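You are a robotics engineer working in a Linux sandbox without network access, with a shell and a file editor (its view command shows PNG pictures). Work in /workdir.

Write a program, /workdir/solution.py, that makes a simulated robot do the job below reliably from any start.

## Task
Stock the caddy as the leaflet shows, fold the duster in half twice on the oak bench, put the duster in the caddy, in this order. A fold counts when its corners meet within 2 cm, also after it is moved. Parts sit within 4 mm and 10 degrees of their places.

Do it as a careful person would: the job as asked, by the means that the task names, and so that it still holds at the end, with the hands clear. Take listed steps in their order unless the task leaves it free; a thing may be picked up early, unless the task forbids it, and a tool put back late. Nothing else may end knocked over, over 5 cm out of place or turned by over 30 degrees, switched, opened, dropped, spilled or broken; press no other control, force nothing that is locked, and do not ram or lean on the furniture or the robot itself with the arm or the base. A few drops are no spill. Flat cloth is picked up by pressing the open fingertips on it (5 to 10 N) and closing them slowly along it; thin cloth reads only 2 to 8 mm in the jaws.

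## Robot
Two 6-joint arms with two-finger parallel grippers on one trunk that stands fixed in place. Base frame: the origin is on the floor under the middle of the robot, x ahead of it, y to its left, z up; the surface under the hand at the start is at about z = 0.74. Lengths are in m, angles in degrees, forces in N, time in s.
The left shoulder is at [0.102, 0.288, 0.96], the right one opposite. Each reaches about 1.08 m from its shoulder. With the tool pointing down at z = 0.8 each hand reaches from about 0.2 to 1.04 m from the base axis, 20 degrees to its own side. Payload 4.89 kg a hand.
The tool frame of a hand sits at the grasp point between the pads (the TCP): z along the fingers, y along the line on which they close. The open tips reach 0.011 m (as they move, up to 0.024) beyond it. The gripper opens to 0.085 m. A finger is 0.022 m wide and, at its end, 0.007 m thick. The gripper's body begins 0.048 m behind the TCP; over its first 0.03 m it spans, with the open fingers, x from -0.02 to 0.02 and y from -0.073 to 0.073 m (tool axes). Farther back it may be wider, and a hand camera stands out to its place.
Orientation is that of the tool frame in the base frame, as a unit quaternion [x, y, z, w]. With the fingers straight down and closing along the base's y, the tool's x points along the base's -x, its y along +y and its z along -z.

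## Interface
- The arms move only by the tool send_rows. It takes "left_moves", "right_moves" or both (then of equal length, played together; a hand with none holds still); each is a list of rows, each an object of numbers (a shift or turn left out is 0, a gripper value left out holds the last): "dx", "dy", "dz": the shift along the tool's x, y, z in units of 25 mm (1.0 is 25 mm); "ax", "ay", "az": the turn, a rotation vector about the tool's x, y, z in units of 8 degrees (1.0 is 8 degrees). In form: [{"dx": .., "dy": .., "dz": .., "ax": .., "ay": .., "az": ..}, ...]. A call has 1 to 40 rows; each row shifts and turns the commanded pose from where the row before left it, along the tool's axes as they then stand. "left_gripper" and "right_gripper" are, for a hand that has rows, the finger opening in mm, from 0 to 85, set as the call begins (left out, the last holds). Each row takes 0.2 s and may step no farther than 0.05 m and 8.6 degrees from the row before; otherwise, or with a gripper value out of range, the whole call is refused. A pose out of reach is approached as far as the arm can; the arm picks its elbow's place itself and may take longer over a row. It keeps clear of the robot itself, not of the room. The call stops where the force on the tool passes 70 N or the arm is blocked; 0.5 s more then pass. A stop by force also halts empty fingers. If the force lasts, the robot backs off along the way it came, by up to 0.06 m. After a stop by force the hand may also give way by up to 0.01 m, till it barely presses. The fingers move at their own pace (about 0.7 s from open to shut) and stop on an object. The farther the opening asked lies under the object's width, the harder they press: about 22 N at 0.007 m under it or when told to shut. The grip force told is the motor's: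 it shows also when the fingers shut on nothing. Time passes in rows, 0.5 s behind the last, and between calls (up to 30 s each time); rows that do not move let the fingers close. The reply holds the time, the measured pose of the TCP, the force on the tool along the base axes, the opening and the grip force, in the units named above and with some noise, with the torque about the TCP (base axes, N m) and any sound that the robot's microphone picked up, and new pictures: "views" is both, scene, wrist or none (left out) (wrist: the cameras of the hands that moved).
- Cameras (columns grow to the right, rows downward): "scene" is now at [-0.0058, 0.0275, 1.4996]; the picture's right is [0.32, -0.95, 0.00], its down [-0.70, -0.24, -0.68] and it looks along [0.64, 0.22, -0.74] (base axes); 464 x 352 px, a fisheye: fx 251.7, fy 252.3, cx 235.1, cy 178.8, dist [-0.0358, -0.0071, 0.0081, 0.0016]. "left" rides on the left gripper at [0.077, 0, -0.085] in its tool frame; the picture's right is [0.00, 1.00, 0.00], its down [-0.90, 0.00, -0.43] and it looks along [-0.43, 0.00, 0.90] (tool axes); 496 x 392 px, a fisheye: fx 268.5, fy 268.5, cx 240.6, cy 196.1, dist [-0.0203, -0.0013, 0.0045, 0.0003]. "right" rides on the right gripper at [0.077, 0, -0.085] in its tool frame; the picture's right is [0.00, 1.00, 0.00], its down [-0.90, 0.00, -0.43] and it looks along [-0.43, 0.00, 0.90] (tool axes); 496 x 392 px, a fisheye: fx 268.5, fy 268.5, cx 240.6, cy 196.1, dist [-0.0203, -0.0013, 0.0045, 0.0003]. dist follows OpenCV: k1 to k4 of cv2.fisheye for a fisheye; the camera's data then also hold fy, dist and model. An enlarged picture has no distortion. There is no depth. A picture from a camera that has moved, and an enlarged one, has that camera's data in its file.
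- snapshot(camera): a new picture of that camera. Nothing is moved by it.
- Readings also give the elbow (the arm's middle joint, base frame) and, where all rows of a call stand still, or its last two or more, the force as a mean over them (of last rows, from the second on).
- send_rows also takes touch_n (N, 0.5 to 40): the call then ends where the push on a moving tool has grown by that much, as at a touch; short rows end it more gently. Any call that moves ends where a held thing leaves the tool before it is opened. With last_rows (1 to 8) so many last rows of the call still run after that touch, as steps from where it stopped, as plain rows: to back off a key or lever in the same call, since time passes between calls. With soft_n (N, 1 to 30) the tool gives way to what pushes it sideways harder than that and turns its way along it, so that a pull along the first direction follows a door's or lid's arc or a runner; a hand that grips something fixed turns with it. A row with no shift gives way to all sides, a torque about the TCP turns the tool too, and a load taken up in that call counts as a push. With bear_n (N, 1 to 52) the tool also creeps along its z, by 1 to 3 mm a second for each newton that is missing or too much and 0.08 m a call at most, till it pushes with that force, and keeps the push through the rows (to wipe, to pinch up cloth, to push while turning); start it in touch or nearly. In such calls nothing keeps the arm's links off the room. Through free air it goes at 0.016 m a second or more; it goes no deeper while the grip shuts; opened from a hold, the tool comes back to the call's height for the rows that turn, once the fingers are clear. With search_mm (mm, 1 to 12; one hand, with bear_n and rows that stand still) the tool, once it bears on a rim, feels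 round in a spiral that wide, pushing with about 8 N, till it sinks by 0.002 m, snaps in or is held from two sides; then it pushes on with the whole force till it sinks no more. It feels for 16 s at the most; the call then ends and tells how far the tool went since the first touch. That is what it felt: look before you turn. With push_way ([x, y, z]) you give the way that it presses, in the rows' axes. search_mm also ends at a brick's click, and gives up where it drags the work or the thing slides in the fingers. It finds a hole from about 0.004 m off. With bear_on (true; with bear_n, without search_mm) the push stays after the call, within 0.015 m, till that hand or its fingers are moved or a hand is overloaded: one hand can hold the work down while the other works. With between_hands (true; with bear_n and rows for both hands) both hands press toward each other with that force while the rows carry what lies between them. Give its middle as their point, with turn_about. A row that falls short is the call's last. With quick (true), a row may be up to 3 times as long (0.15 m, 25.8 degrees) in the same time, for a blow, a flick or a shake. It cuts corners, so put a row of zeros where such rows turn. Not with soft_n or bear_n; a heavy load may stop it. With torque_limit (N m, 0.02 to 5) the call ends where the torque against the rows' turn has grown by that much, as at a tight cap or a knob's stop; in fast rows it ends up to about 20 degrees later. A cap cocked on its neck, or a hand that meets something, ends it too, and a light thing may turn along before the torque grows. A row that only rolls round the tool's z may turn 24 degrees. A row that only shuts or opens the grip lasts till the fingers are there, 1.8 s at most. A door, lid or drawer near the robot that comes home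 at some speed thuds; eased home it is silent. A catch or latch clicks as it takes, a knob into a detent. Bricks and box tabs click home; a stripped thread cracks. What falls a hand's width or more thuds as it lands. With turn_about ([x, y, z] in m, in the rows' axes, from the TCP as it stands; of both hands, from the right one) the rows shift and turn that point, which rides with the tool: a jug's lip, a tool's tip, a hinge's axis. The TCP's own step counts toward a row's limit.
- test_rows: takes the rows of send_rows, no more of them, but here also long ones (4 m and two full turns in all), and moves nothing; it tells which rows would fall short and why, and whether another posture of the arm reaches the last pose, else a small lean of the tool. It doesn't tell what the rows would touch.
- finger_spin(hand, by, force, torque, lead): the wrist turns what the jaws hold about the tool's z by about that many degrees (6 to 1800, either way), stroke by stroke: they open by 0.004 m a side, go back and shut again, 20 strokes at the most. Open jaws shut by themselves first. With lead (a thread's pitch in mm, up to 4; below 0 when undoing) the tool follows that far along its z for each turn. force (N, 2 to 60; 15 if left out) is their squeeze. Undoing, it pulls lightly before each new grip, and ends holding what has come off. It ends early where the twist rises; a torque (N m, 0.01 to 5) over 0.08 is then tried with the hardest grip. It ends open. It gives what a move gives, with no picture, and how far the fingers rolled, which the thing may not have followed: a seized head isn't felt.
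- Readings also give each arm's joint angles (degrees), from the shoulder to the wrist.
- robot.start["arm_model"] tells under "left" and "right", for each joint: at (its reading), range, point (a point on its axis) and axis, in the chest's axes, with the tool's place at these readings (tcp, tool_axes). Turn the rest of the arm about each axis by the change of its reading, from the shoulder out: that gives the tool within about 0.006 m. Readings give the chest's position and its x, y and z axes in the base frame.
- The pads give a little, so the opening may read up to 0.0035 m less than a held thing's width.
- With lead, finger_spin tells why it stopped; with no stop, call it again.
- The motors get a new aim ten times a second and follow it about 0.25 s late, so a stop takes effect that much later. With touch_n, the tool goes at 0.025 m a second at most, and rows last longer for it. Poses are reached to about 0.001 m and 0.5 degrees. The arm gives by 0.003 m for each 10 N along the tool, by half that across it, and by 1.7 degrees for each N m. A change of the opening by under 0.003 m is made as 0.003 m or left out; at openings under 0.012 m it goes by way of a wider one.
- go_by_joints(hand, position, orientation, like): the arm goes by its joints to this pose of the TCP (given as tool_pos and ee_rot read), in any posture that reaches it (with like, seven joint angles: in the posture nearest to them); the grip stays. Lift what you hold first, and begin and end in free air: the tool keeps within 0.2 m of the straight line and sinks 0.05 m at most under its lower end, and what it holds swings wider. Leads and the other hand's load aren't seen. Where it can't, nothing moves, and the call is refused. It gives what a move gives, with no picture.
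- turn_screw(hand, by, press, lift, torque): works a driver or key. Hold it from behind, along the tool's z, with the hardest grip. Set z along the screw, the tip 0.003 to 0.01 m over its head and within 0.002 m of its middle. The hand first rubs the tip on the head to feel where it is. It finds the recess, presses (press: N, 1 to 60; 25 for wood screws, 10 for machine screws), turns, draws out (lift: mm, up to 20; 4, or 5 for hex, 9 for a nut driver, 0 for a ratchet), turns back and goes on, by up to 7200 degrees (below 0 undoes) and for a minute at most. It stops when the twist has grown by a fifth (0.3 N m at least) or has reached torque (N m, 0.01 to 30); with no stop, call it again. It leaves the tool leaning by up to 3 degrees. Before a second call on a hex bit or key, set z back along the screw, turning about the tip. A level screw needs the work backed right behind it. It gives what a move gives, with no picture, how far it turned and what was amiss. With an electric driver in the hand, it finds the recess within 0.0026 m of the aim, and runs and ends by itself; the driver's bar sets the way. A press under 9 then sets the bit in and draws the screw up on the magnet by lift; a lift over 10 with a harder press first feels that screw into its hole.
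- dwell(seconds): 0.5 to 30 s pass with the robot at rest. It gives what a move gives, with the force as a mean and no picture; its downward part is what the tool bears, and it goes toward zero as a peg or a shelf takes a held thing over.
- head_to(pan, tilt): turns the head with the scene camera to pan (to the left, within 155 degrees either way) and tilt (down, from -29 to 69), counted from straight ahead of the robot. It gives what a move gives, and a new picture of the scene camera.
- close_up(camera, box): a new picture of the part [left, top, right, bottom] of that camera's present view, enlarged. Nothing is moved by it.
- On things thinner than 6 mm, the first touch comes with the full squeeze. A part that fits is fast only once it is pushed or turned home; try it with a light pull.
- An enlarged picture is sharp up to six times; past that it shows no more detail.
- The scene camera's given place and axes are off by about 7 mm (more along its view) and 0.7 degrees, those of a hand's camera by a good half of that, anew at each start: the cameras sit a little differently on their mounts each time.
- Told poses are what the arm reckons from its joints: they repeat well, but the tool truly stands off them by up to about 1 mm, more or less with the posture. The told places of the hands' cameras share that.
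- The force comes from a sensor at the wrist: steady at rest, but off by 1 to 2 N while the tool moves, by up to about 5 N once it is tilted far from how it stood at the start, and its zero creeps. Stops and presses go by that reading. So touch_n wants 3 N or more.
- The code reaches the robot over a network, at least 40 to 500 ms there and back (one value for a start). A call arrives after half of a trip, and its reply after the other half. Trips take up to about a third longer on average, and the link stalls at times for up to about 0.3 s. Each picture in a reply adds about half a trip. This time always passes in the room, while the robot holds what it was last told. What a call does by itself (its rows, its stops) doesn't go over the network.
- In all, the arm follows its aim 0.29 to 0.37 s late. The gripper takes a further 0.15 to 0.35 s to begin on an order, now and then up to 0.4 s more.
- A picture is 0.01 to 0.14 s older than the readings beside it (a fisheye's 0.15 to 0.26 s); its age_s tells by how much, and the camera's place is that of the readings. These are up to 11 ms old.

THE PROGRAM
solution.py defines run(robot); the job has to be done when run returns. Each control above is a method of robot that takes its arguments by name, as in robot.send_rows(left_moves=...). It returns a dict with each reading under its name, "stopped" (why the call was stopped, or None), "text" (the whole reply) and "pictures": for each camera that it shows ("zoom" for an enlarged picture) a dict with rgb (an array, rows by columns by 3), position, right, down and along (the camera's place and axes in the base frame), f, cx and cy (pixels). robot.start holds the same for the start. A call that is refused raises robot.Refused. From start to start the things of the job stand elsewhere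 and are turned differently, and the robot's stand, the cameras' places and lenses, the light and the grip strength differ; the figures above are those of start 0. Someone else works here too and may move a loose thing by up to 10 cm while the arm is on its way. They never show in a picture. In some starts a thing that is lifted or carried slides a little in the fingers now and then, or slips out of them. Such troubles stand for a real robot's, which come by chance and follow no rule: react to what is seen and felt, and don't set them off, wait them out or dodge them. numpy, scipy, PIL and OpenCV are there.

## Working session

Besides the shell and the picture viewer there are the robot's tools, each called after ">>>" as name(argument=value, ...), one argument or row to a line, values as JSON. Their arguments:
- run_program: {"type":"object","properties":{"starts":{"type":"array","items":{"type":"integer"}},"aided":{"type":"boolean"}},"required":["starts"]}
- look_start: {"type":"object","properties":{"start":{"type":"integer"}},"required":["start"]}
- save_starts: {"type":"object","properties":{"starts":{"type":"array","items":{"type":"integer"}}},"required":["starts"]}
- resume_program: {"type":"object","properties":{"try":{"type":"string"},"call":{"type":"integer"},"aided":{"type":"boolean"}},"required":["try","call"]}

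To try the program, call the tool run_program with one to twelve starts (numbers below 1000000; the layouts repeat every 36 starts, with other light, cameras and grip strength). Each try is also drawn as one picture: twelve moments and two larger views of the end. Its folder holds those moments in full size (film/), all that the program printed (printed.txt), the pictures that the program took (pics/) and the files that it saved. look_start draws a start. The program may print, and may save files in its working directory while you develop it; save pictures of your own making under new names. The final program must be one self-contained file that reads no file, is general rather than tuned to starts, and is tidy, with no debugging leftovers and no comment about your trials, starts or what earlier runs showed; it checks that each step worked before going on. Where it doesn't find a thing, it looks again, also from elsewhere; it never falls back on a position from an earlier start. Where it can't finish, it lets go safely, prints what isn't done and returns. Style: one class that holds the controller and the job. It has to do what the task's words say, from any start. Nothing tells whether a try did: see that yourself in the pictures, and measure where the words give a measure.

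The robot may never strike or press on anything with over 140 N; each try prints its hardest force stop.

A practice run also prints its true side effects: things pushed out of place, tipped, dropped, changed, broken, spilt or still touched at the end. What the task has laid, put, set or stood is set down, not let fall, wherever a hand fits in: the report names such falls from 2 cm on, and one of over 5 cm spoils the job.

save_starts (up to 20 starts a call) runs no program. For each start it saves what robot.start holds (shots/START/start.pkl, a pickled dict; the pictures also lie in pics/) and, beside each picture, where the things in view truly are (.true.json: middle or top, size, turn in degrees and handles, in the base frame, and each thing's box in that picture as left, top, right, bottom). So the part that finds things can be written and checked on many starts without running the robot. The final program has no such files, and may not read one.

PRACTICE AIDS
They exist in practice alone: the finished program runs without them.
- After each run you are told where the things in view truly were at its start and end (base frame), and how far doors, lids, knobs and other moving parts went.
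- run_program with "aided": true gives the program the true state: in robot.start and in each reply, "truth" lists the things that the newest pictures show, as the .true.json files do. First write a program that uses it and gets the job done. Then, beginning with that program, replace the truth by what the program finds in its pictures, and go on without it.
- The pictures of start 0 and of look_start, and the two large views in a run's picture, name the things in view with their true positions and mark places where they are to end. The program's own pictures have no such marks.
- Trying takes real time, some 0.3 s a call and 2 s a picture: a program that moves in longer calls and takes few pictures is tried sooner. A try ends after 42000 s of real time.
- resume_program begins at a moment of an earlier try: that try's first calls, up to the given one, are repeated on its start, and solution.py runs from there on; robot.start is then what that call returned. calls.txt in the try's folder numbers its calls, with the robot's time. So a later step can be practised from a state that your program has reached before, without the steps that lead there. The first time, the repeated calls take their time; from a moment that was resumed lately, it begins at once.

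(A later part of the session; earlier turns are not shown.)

View /tmp/a.png

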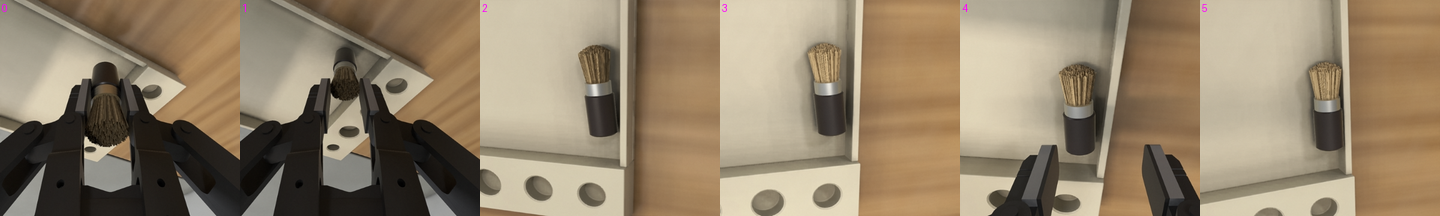

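```bash
cd /workdir; wc -l src/*.py; cat dev/mk2.sh
```

```text
064 analysis: 7/12 <=20mm; failures = fresh curl of last-pinched (sheet far) corners -> dog-ear under strip in shallow trail / droop+fold in clasp; 238 asymmetric M-pinch. Ideas: fold 1 w/ EDGE DRAG fully on bench, press corners, slide-turn strip 90; plough flap open
065: fold 1 = edge drag + press corners + slide-turn (064 version saved dev/e_cloth_064.txt); hole_drift fallback applied
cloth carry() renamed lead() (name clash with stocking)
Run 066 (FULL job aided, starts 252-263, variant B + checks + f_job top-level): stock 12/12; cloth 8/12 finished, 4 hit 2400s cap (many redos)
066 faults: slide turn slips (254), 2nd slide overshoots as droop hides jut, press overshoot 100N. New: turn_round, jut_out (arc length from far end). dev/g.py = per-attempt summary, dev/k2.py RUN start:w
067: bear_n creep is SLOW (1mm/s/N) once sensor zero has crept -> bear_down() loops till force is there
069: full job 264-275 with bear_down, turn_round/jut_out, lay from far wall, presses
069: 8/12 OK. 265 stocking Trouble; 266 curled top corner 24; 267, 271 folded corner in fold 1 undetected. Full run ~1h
  190 src/a_head.py
   85 src/b_1caddy.py
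  152 src/b_2parts.py
  149 src/c_motion.py
   66 src/d_1bearings.py
  338 src/d_2stock.py
  420 src/e_cloth.py
   57 src/f_job.py
   98 src/y_dbg.py
   19 src/y_state.py
    7 src/z1.py
   29 src/z2.py
    7 src/z3.py
    4 src/z4.py
    7 src/z5.py
   29 src/z6.py
   19 src/z7.py
   16 src/z8.py
    6 src/z9.py
 1698 total
#!/bin/bash
cd /workdir/src; cat a_head.py $(ls b_*.py 2>/dev/null) c_motion.py $(ls d_*.py 2>/dev/null) e_cloth.py $(ls f_*.py 2>/dev/null) "$@" > ../solution.py; python3 -m py_compile ../solution.py
```

```bash
cd /workdir; cat src/e_cloth.py
```

```text
    # ---------------------------------------------------------------- handling the duster

    def survey(self, offset=(0.03, 0), half=(0.23, 0.28), distance=0.48, lift=0.001, hand=None):
        """The duster's outline and area, seen from above a point that is counted from the work place."""
        target = self.work + [*offset, lift]
        view = self.look(hand or self.nearer_hand(target), target, (*half, 0), distance)
        picture, grid = plan_view(view, target, half, target[2])
        return largest_outline(is_duster(picture), grid)

    def find_duster(self):
        """The duster's outline and area, at the work place or else anywhere on the bench."""
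        for offset in ((0.03, 0), (0.03, -0.28), (0.03, 0.28), (0.15, -0.3), (0.15, 0.3)):
            outline, area = self.survey(offset)
            if area > 0.004:
                return outline, area
        raise Trouble("the duster is not to be seen")

    def measure(self, middle, size, lift=0.003, margin=0.045):
        """The four edges of the folded duster, which is expected there and of that size along x and y."""
        half = np.array(size) / 2 + margin
        outline, area = self.survey(middle - self.work[:2], half, 0.3 + 0.38 * max(size), lift, "right")
        if area < 0.015:
            raise Mishap("the duster does not lie where it was laid")
        return fit_quad(outline)

    def room_to_pinch(self, spot, yaw):
        fingers = [spot + direction(yaw + 90) * reach for reach in (-0.03, 0, 0.03)]
        if np.abs(seen_from(self.caddy, fingers) - WELL + [0.01, 0]).max() < 0.072:
            return True
        things = [thing for thing in (self.board, rectangle(self.caddy, CADDY)) if thing is not None]
        clear = all(outside(thing, finger) > 0.018 for thing in things for finger in fingers)
        return clear and all(-0.01 < finger[0] - self.edge < 0.33 for finger in fingers)

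    def approach(self, grips, height):
        """Legs that bring the hands down over grips, {hand: (spot, yaw)} with or without a lean after the yaw."""
        legs = [{hand: self.raised(hand) for hand in grips}]
        if len(grips) == 2:
            apart = (grips["left"][0] - grips["right"][0]) * 0.15
            apart[1] = max(apart[1] + 0.04, 0.15 - 3 * apart[1])
            legs.append({hand: pose(at(spot + SIDE[hand] * apart, TRAVEL_Z + 0.04), *attitude)
                         for hand, (spot, *attitude) in grips.items()})
        return legs + [{hand: pose(at(spot, z), *attitude) for hand, (spot, *attitude) in grips.items()}
                       for z in (TRAVEL_Z, height)]

    def holding(self, hands=HANDS):
        return [hand for hand in hands if EMPTY < self.opening(hand) < 0.02]

    def bear_down(self, hands, force):
        """Sink from just above the cloth until the hands press with that force; gives what the sensors read for it."""
        def pushes():
            return np.array([self.state[hand + "_wrist_force"][2] for hand in hands])

        reading = float(force + np.clip(pushes().mean(), -1.5, 3))
        free = pushes()
        for _ in range(10):
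            self.wait(hands, 5, bear_n=reading)
            if pushes().min() > reading - 0.3 * force:
                break
        self.debug("BEAR", free, pushes(), _, [mm(self.place(h)[2] - BENCH_Z - TIP) for h in hands])
        return reading

    def pinch(self, grips, opening=50, force=7):
        """Press the open fingertips on the cloth under them and close them along it; gives the hands that hold."""
        touch = BENCH_Z + TIP - retreat(opening)
        if not self.follow(self.approach(grips, touch + 0.011)[-1:], grip=opening, rest=2):
            return []
        force = self.bear_down(grips, force)
        if max(self.place(hand)[2] for hand in grips) > touch + 0.021:
            return []
        for width in np.linspace(opening, 0, 3 if opening <= 50 else 5)[1:]:
            self.wait(grips, 3, grip=width, bear_n=force)
        self.follow([{hand: shifted(self.pose(hand), dz=0.012) for hand in grips}], rest=1)
        return self.holding(grips)

    def hover(self, grips):
        return self.follow(self.approach(grips, BENCH_Z + TIP + 0.012), grip=50)

    def grab(self, grips, inward, peeler=None):
        """Pinch, and try again farther in where a hand got nothing; the peeler is to get the top layer alone."""
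        def deeper(hands, bite):
            return {hand: (grips[hand][0] + inward[hand] * bite, grips[hand][1]) for hand in hands}

        held = []
        if self.hover(grips):
            for bite, opening in ((0, 50), (0.008, 65), (0.016, 65)):
                empty = [hand for hand in grips if hand not in (*held, peeler)]
                held += self.pinch(deeper(empty, bite), opening) if empty else []
            if peeler:
                for bite in (0.016, 0.028, 0.008, 0.04, 0.022):
                    if self.pinch(deeper([peeler], bite), 30, 5) and self.opening(peeler) < ONE_LAYER:
                        break
                held += self.holding([peeler])
        loose = [hand for hand in grips if hand not in held]
        if loose:
            self.let_go(loose, np.zeros(2), 50)
        return held

    def tow(self, legs, **options):
        """Move hands that hold the duster, and make sure that they still do."""
        if not self.follow(legs, **options) or len(self.holding(legs[-1])) < len(legs[-1]):
            raise Mishap("the duster slipped or could not be carried")

    def let_go(self, hands, away, opening=28):
        """Open, draw the fingers off the cloth and make sure that none of it came along."""
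        for _ in range(3):
            self.wait(hands, grip=opening)
            low = {hand: self.pose(hand) for hand in hands}
            self.follow([{hand: shifted(q, away * reach, rise) for hand, q in low.items()}
                         for reach, rise in ((0.012, 0.006), (0.015, 0.04), (0.015, 0.1))], step=0.03)
            self.wait(hands, 3, grip=0)
            hands = self.holding(hands)
            if not hands:
                return
            self.follow([{hand: shifted(low[hand], dz=0.02) for hand in hands}])
            opening = 70

    def abreast(self, x, z, span, yaws, y=0.0, slew=0.0, lean=(0, 0)):
        """The hands of yaws side by side, about a point that is counted from the work place."""
        half = at(direction(90 + slew) * span / 2, 0)
        return {hand: pose(self.work + [x, y, z] + SIDE[hand] * half, yaw + slew, lean) for hand, yaw in yaws.items()}

    def lifting(self, poses, x, height):
        """Legs that lift two grips and swing them side by side; also their span and their yaws there."""
        line = (poses["left"] - poses["right"])[:2]
        middle = (poses["left"] + poses["right"])[:2] / 2 - self.work[:2]
        span, slew = np.linalg.norm(line), wrap(heading(line) - 90)
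        yaws = {hand: poses[hand][3] - slew for hand in HANDS}
        legs = [self.abreast(middle[0] * (1 - t) + x * t, z, span, yaws, middle[1] * (1 - t), slew * (1 - t))
                for t, z in ((0, 0.12), (1 / 3, 0.2), (2 / 3, max(0.2, height - 0.06)), (1, height))]
        return legs, span, yaws

    def pair_grips(self, left, right):
        """Grips at two spots, with the jaws closing across the line between them."""
        line = heading(right - left)
        swing = wrap(-90 - line) / 2
        return {hand: (spot, self.easy_yaw(hand, spot, line + swing) - swing)
                for hand, spot in zip(HANDS, (left, right))}

    def trail_out(self, hand):
        """Let the duster hang from one hand and lay it out long across the bench."""
        self.park(OTHER[hand])
        yaw, side = self.pose(hand)[3], SIDE[hand]
        way = [(-0.07, 0.17, 0.47), (-0.07, 0.17, 0.41), (-0.06, 0.1, 0.36), (-0.03, -0.03, 0.2), (0, -0.155, 0.034)]
        self.move(hand, self.raised(hand, TRAVEL_Z + 0.03),
                  *[pose(self.work + [x, y * side, z], yaw) for x, y, z in way])
        self.let_go([hand], np.array([0, -side]))

    def draw_over_edge(self, span, yaws, low, end, lean=0):
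        """Lower the hanging cloth in front of the bench and draw it over the edge, which smooths it."""
        high = self.place("right")[2] - BENCH_Z
        self.tow([self.abreast(-0.205, z, span, yaws) for z in (high, low)], step=0.03)
        way = [(-0.15, 0.055 + (low - 0.09) / 2, 0), (-0.09, 0.045, lean / 2), (end, 0.031, lean)]
        self.tow([self.abreast(x, z, span, yaws, lean=(ahead, 0)) for x, z, ahead in way], step=0.022)

    def hang_and_lay(self):
        """Let the duster hang from both hands, pull its upper edge taut and lay it down."""
        legs, span, yaws = self.lifting({hand: self.pose(hand) for hand in HANDS}, -0.135, 0.37)
        self.tow(legs, rest=1)
        if span < 0.32 and not self.follow([self.abreast(-0.135, 0.37, 0.33, yaws)], step=0.004, touch_n=3.5):
            span = np.linalg.norm(self.place("left") - self.place("right")) - 0.008
        else:
            span = max(span, 0.33)
        self.tow([self.abreast(-0.135, 0.37, span, yaws)], step=0.01)
        self.draw_over_edge(span, yaws, 0.14, 0.125)
        self.let_go(HANDS, np.array([1, 0]))

    def ranked_pairs(self, outline, area, tried):
        """Pairs of tips to hang the duster by, the most promising first; tried lists the last hangings."""
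        tips, ranked = outline_tips(outline), []
        for i, one in enumerate(tips):
            for other in tips[:i]:
                line, middle = one.place - other.place, (one.place + other.place) / 2
                length = np.linalg.norm(line)
                if not 0.22 < length < 0.42:
                    continue
                off = np.abs((outline - one.place) @ [-line[1], line[0]]) / length
                bulge = min(off[other.index:one.index].max(), np.r_[off[:other.index], off[one.index:]].max())
                score = one.merit + other.merit
                if area < 0.042 and not tried:
                    score = score / 2 + length / 0.03
                else:
                    score -= max(0, (0.305 if area > 0.07 else 0.28) - length) / 0.015
                    score -= max(0, length - 0.335) / 0.02 + min(bulge, 0.04) / 0.04 + 6 * middle[0]
                    score -= 4 * sum(abs(area - then) < 0.004 and np.linalg.norm(middle - there) < 0.04
                                     for then, there in tried)
                ranked.append((score, one, other))
        return [pair for _, *pair in sorted(ranked, key=lambda entry: -entry[0])]

    def take_two(self, outline, area, tried):
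        """Pinch the best pair of tips that the hands can get at; None if there is none."""
        for pair in self.ranked_pairs(outline, area, tried)[:8]:
            pair.sort(key=lambda tip: -tip.place[1])
            for left, right in (pair, pair[::-1]):
                if left.place[1] - right.place[1] < -0.06:
                    continue
                for bite in (0.027, 0.04):
                    grips = self.pair_grips(*(tip.place + tip.inward * bite for tip in (left, right)))
                    if all(self.room_to_pinch(*grip) for grip in grips.values()):
                        legs = self.approach(grips, BENCH_Z + TIP)
                        if self.reachable(legs + self.lifting(legs[-1], -0.135, 0.37)[0]):
                            blunter = "left" if left.bend > right.bend else "right"
                            peeler = blunter if tried and area < 0.06 else None
                            tried.append((area, (left.place + right.place) / 2))
                            return self.grab(grips, {"left": left.inward, "right": right.inward}, peeler)
                        break
        return None

    def take_one(self, outline, boldness):
        """Pinch the sharpest tip that a hand can get at."""
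        tips = outline_tips(outline)
        tips.sort(key=lambda tip: tip.bend / 40 - np.linalg.norm(tip.place - outline.mean(0)) / 0.03
                  + tip.place[0] / 0.06 + boldness * self.dice.normal())
        first = self.nearer_hand(self.work)
        for bite in (0.027, 0.05):
            for tip in tips:
                spot = tip.place + tip.inward * bite
                for hand in (first, OTHER[first]):
                    grips = {hand: (spot, self.easy_yaw(hand, spot, heading(tip.inward)))}
                    if self.room_to_pinch(*grips[hand]):
                        self.park(OTHER[hand])
                        if self.reachable(self.approach(grips, BENCH_Z + TIP)):
                            return self.grab(grips, {hand: tip.inward})
        return []

    def spread_out(self):
        """Hang the duster up and lay it down until it lies open; gives its edges."""
        tried = None
        for attempt in range(30):
            outline, area = self.find_duster()
            if area > 0.07:
                sheet = fit_quad(outline)
                self.debug("SHEET", sheet)
                near, right, far, left = DUSTER - sheet.edges
                if near < 0.008 and far < 0.017 and max(left, right) < 0.052 and abs(left - right) < 0.025 \
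                        and sheet.stray < 0.016:
                    return sheet
            stuck = tried is None or sum((then > 0.07) == (area > 0.07) for then, _ in tried) > 4
            held = None if stuck else self.take_two(outline, area, tried)
            if held is None:
                held = self.take_one(outline, min(attempt / 8, 1))
            try:
                if len(held) == 2:
                    self.hang_and_lay()
                elif held:
                    self.trail_out(held[0])
                    tried = []
            except Mishap:
                self.lay_down_duster()
                tried = []
        raise Trouble("the duster would not lie open")

    def lane(self):
        """The y at which both hands reach under the folded duster most easily, and it lies clear of the caddy."""
        return max(min(0, self.work[1] + 0.03), rectangle(self.caddy, CADDY)[:, 1].max() + 0.125)

    def first_fold(self, sheet):
        """Pinch the middles of the side hems, let the halves hang together and draw them over the bench's edge."""
        near_left, near_right, far_right, far_left = sheet.corners
        left = near_left + unit(far_left - near_left) * (DUSTER / 2 + 0.002)
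        right = near_right + unit(far_right - near_right) * (DUSTER / 2 + 0.002)
        inset, yaw = unit(right - left) * 0.02, heading(left - right)
        grips = {"left": (left + inset, yaw), "right": (right - inset, yaw)}
        if not self.hover(grips) or len(self.pinch(grips)) < 2:
            raise Mishap("the hems were not caught")
        held = {hand: self.pose(hand) for hand in HANDS}
        span, yaws = np.linalg.norm(self.place("left") - self.place("right")), dict.fromkeys(HANDS, 90)
        self.tow([{hand: shifted(q, dz=0.16) for hand, q in held.items()}], step=0.02, rest=2)
        self.debug("HANG")
        self.draw_over_edge(span, yaws, 0.09, 0.045, 20)
        self.debug("LAID")
        self.let_go(HANDS, np.array([1, 0]), 20)
        strip = self.measure(self.work[:2] - [0.024, 0], (DUSTER / 2, DUSTER))
        if np.abs(strip.edges - [DUSTER, DUSTER / 2] * 2).max() > 0.022 or strip.stray > 0.018:
            raise Mishap("the first fold is not neat")
        self.press({hand: (corner + [0.012, -0.012 * SIDE[hand]], 0) for hand, corner in zip(HANDS, strip.corners)})
        return strip

    def press(self, spots, floor=BENCH_Z):
        """Press the cloth flat with the shut fingertips, at {hand: (spot, yaw)}."""
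        if self.follow(self.approach(spots, floor + TIP + 0.018), grip=0, rest=2):
            self.bear_down(spots, 8)
        self.follow([{hand: shifted(self.pose(hand), dz=0.04) for hand in spots}])

    def slide(self, middle, axis, goal):
        """Press on the middle of the folded duster, turn its axis toward the robot and slide it to the goal."""
        turn = wrap(180 - heading(axis), -45)
        yaw = self.easy_yaw("right", middle, heading(axis) + 90 + turn / 2) - turn / 2
        self.park("left")
        if not self.follow(self.approach({"right": (middle, yaw)}, BENCH_Z + TIP - retreat(85) + 0.014), grip=85, rest=2):
            raise Mishap("the hand did not get onto the duster")
        force = self.bear_down(["right"], 5)
        self.move("right", pose(at(goal, self.place("right")[2]), yaw + turn), step=0.008, swing=5, bear_n=force, rest=1)
        self.debug("SLID", round(turn), self.state["right_wrist_force"])
        self.move("right", shifted(self.pose("right"), dz=0.06), step=0.02)
        return turn

    def turn_round(self, piece, axis):
        """Turn the folded duster where it lies, until the end that the axis points to faces the robot."""
        for _ in range(4):
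            middle = piece.corners.mean(0)
            goal = np.array([self.work[0], middle[1]])
            turn = self.slide(middle, axis, goal)
            piece = self.measure(goal, np.full(2, piece.edges.max()))
            ends = ((piece.corners + np.roll(piece.corners, -1, 0)) / 2 - piece.corners.mean(0))[piece.edges < 0.22]
            axis = max(ends, key=lambda end: unit(end) @ direction(180 - turn / 5), default=-axis)
            if abs(wrap(heading(axis) - 180)) < 5:
                return piece
        raise Mishap("the duster would not turn")

    def jut_out(self, piece):
        """Slide the near end over the bench's front; gives the frame and the overhang of its left corner.

        An overhang droops and looks shorter than it is, so it is reckoned from the far end.
        """
        def end(sign):
            return np.array([corner_of(piece.outline, [sign, side]) for side in (1, -1)])

        lengths = np.linalg.norm(end(1) - end(-1), axis=1)
        for attempt in range(5):
            axis = unit(piece.corners[:2].mean(0) - piece.corners[2:].mean(0))
            jut = self.edge - (end(1)[:, 0] + axis[0] * lengths)
            self.debug("JUT", mm(jut), mm(self.edge - end(-1)[:, 0]), round(wrap(heading(axis) - 180), 1))
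            if attempt and abs(jut.max() - OVERHANG) < 0.003 and abs(axis[1]) < 0.035:
                self.span = np.ptp(end(-1)[:, 1]) - 2 * GRIP_INSET
                return np.array([self.edge, end(-1)[:, 1].mean(), 0]), jut[0]
            middle = end(1).mean(0) + axis * lengths.mean() / 2
            square = np.max(end(1) @ axis + lengths) - middle @ axis
            goal = np.array([self.edge - OVERHANG + square, self.lane()])
            self.slide(middle, axis, goal)
            piece = self.measure(goal, (lengths.mean(), DUSTER / 2))
        raise Mishap("the duster does not jut over the bench's edge as it should")

    def clasp(self, frame, x, z, pitch, spread=0.0):
        """Poses with the fingertips side by side, x ahead in a frame and z up, and the wrists pitched ahead."""
        poses = {}
        for hand, side in SIDE.items():
            turn = Rotation.from_euler("ZYX", [frame[2], pitch, -SPLAY * side], degrees=True) * rotation(pose(UP, -90))
            tips = at(placed(frame, [x, side * (self.span / 2 + spread)]), BENCH_Z + z)
            poses[hand] = pose(tips - turn.apply(UP) * TIP, *attitude(turn, -90))
        return poses

    def lead(self, frame, *way, step=0.012):
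        """Lead the clasped end through stops (x, z, pitch) in a frame."""
        self.tow([self.clasp(frame, *stop) for stop in way], step=step, rest=2)

    def take_overhang(self, piece):
        """Take the near end by its faces; gives the frame of the grips and their depth."""
        frame, jut = self.jut_out(piece)

        def under(x, z, opening=85):
            """Poses with the tips of the lower fingers there."""
            jaw = opening / 2000 * direction(-PITCH) + retreat(opening) * direction(-PITCH - 90)
            return self.clasp(frame, x + jaw[0], z + jaw[1], PITCH)

        self.park(*HANDS)
        way = [self.clasp(frame, 0, 0.2, 0, 0.12), self.clasp(frame, -0.01, 0.1, PITCH / 2),
               under(-0.04, -0.005), under(-0.022, -0.033)]
        if not (self.follow(way, grip=85) and self.follow([under(-0.003, -0.033)], step=0.006, touch_n=6)):
            raise Mishap("the hands did not get under the duster")
        self.follow([under(-0.003, 0.001), under(-0.001, 0.005)], step=0.006)
        for opening in (68, 51, 34, 17, 0):
            self.follow([under(-0.001, 0.007, opening)], step=0.005, grip=opening, rest=1)
        self.debug("JAWS")
        if len(self.holding()) < 2:
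            raise Mishap("the end of the duster was not caught")
        self.span += 0.004      # pulls the edge straight as it is lifted
        return frame, jut + 0.003

    def far_corner(self, near):
        """The far left corner of the strip, near a place, seen by the left hand while it holds the other end."""
        target = at(near, BENCH_Z + 0.003)
        picture, grid = plan_view(self.enlarge("left", target, (0.06, 0.05, 0)), target, (0.06, 0.05), target[2])
        outline, area = largest_outline(is_duster(picture), grid)
        if area < 0.0009:
            raise Mishap("the far end of the duster is not where it should be")
        self.debug("FAR", corner_of(outline, [1, 1]) - self.work[:2])
        return corner_of(outline, [1, 1])

    def second_fold(self, strip):
        """Lift the near end of the strip, which draws the far end nearer, and lay the one on the other."""
        frame, bite = self.take_overhang(self.turn_round(strip, strip.corners[1] - strip.corners[0]))
        self.lead(frame, (-0.005, 0.05, PITCH), (0, 0.1, PITCH / 2), (0.035, 0.145, 0), step=0.015)
        self.debug("HANG")
        half = self.span / 2 + GRIP_INSET
        corner = frame[:2] + [0.19, half]
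        for way in ((-0.087, 0.115, 5), (-0.049, 0.075, 12)), ((-0.011, 0.03, 18), (0, 0.012, 20)):
            corner = self.far_corner(corner)
            self.lead([*corner - [bite + 0.005, half], 0], *way)
        self.debug("LAID")
        self.let_go(HANDS, np.array([1, 0]), 18)
        packet = self.measure(corner - DUSTER / 4, PACKET)
        if np.abs(packet.edges - DUSTER / 2).max() > 0.011 or packet.stray > 0.0085:
            raise Mishap("the second fold is not neat")
        self.park("right")
        self.press({"left": (packet.corners[3] - 0.012, 0)})
        return packet

    def stow(self, packet):
        """Hang the packet by the end with the four corners, stand it at the well's far wall and lay it back."""
        self.find_caddy()
        packet = self.turn_round(packet, packet.corners[3] - packet.corners[0])
        frame, bite = self.take_overhang(packet)
        length = packet.edges[1::2].mean() - bite + 0.005
        self.lead(frame, (0, 0.05, PITCH), (0.025, 0.12, PITCH / 2), (0.06, 0.19, -10), step=0.015)
        self.debug("HANG")
        self.lead(self.caddy, (0, 0.19, -10), step=0.02)
        self.lead(self.caddy, (0.035, length + 0.04, -10), (0.035, length + 0.014, -10), (0.07, length + 0.014, -10))
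        self.debug("HANG")
        self.lead(self.caddy, (0.07, length + 0.005, -10), (0.04, length - 0.005, -14), (0.008, length - 0.028, -18),
                  (-0.022, length - 0.062, -22), (-0.05, 0.036, -25), (-0.079, 0.018, -25))
        self.debug("LAID")
        self.let_go(HANDS, np.array([-0.6, 0]), 20)
        packet = self.measure(placed(self.caddy, WELL), PACKET, 0.01, 0.035)
        inside = np.abs(seen_from(self.caddy, packet.outline) - WELL).max() < WELL_SIDE / 2 - 0.001
        if not inside or packet.edges.min() < 0.135 or packet.stray > 0.011:
            raise Mishap("the duster does not lie neatly in the caddy")
        spot = np.maximum(seen_from(self.caddy, packet.corners[1]) + 0.012, WELL - WELL_SIDE / 2 + 0.02)
        self.press({"right": (placed(self.caddy, spot), self.caddy[2])}, WELL_Z)
        self.debug("FINAL")
```

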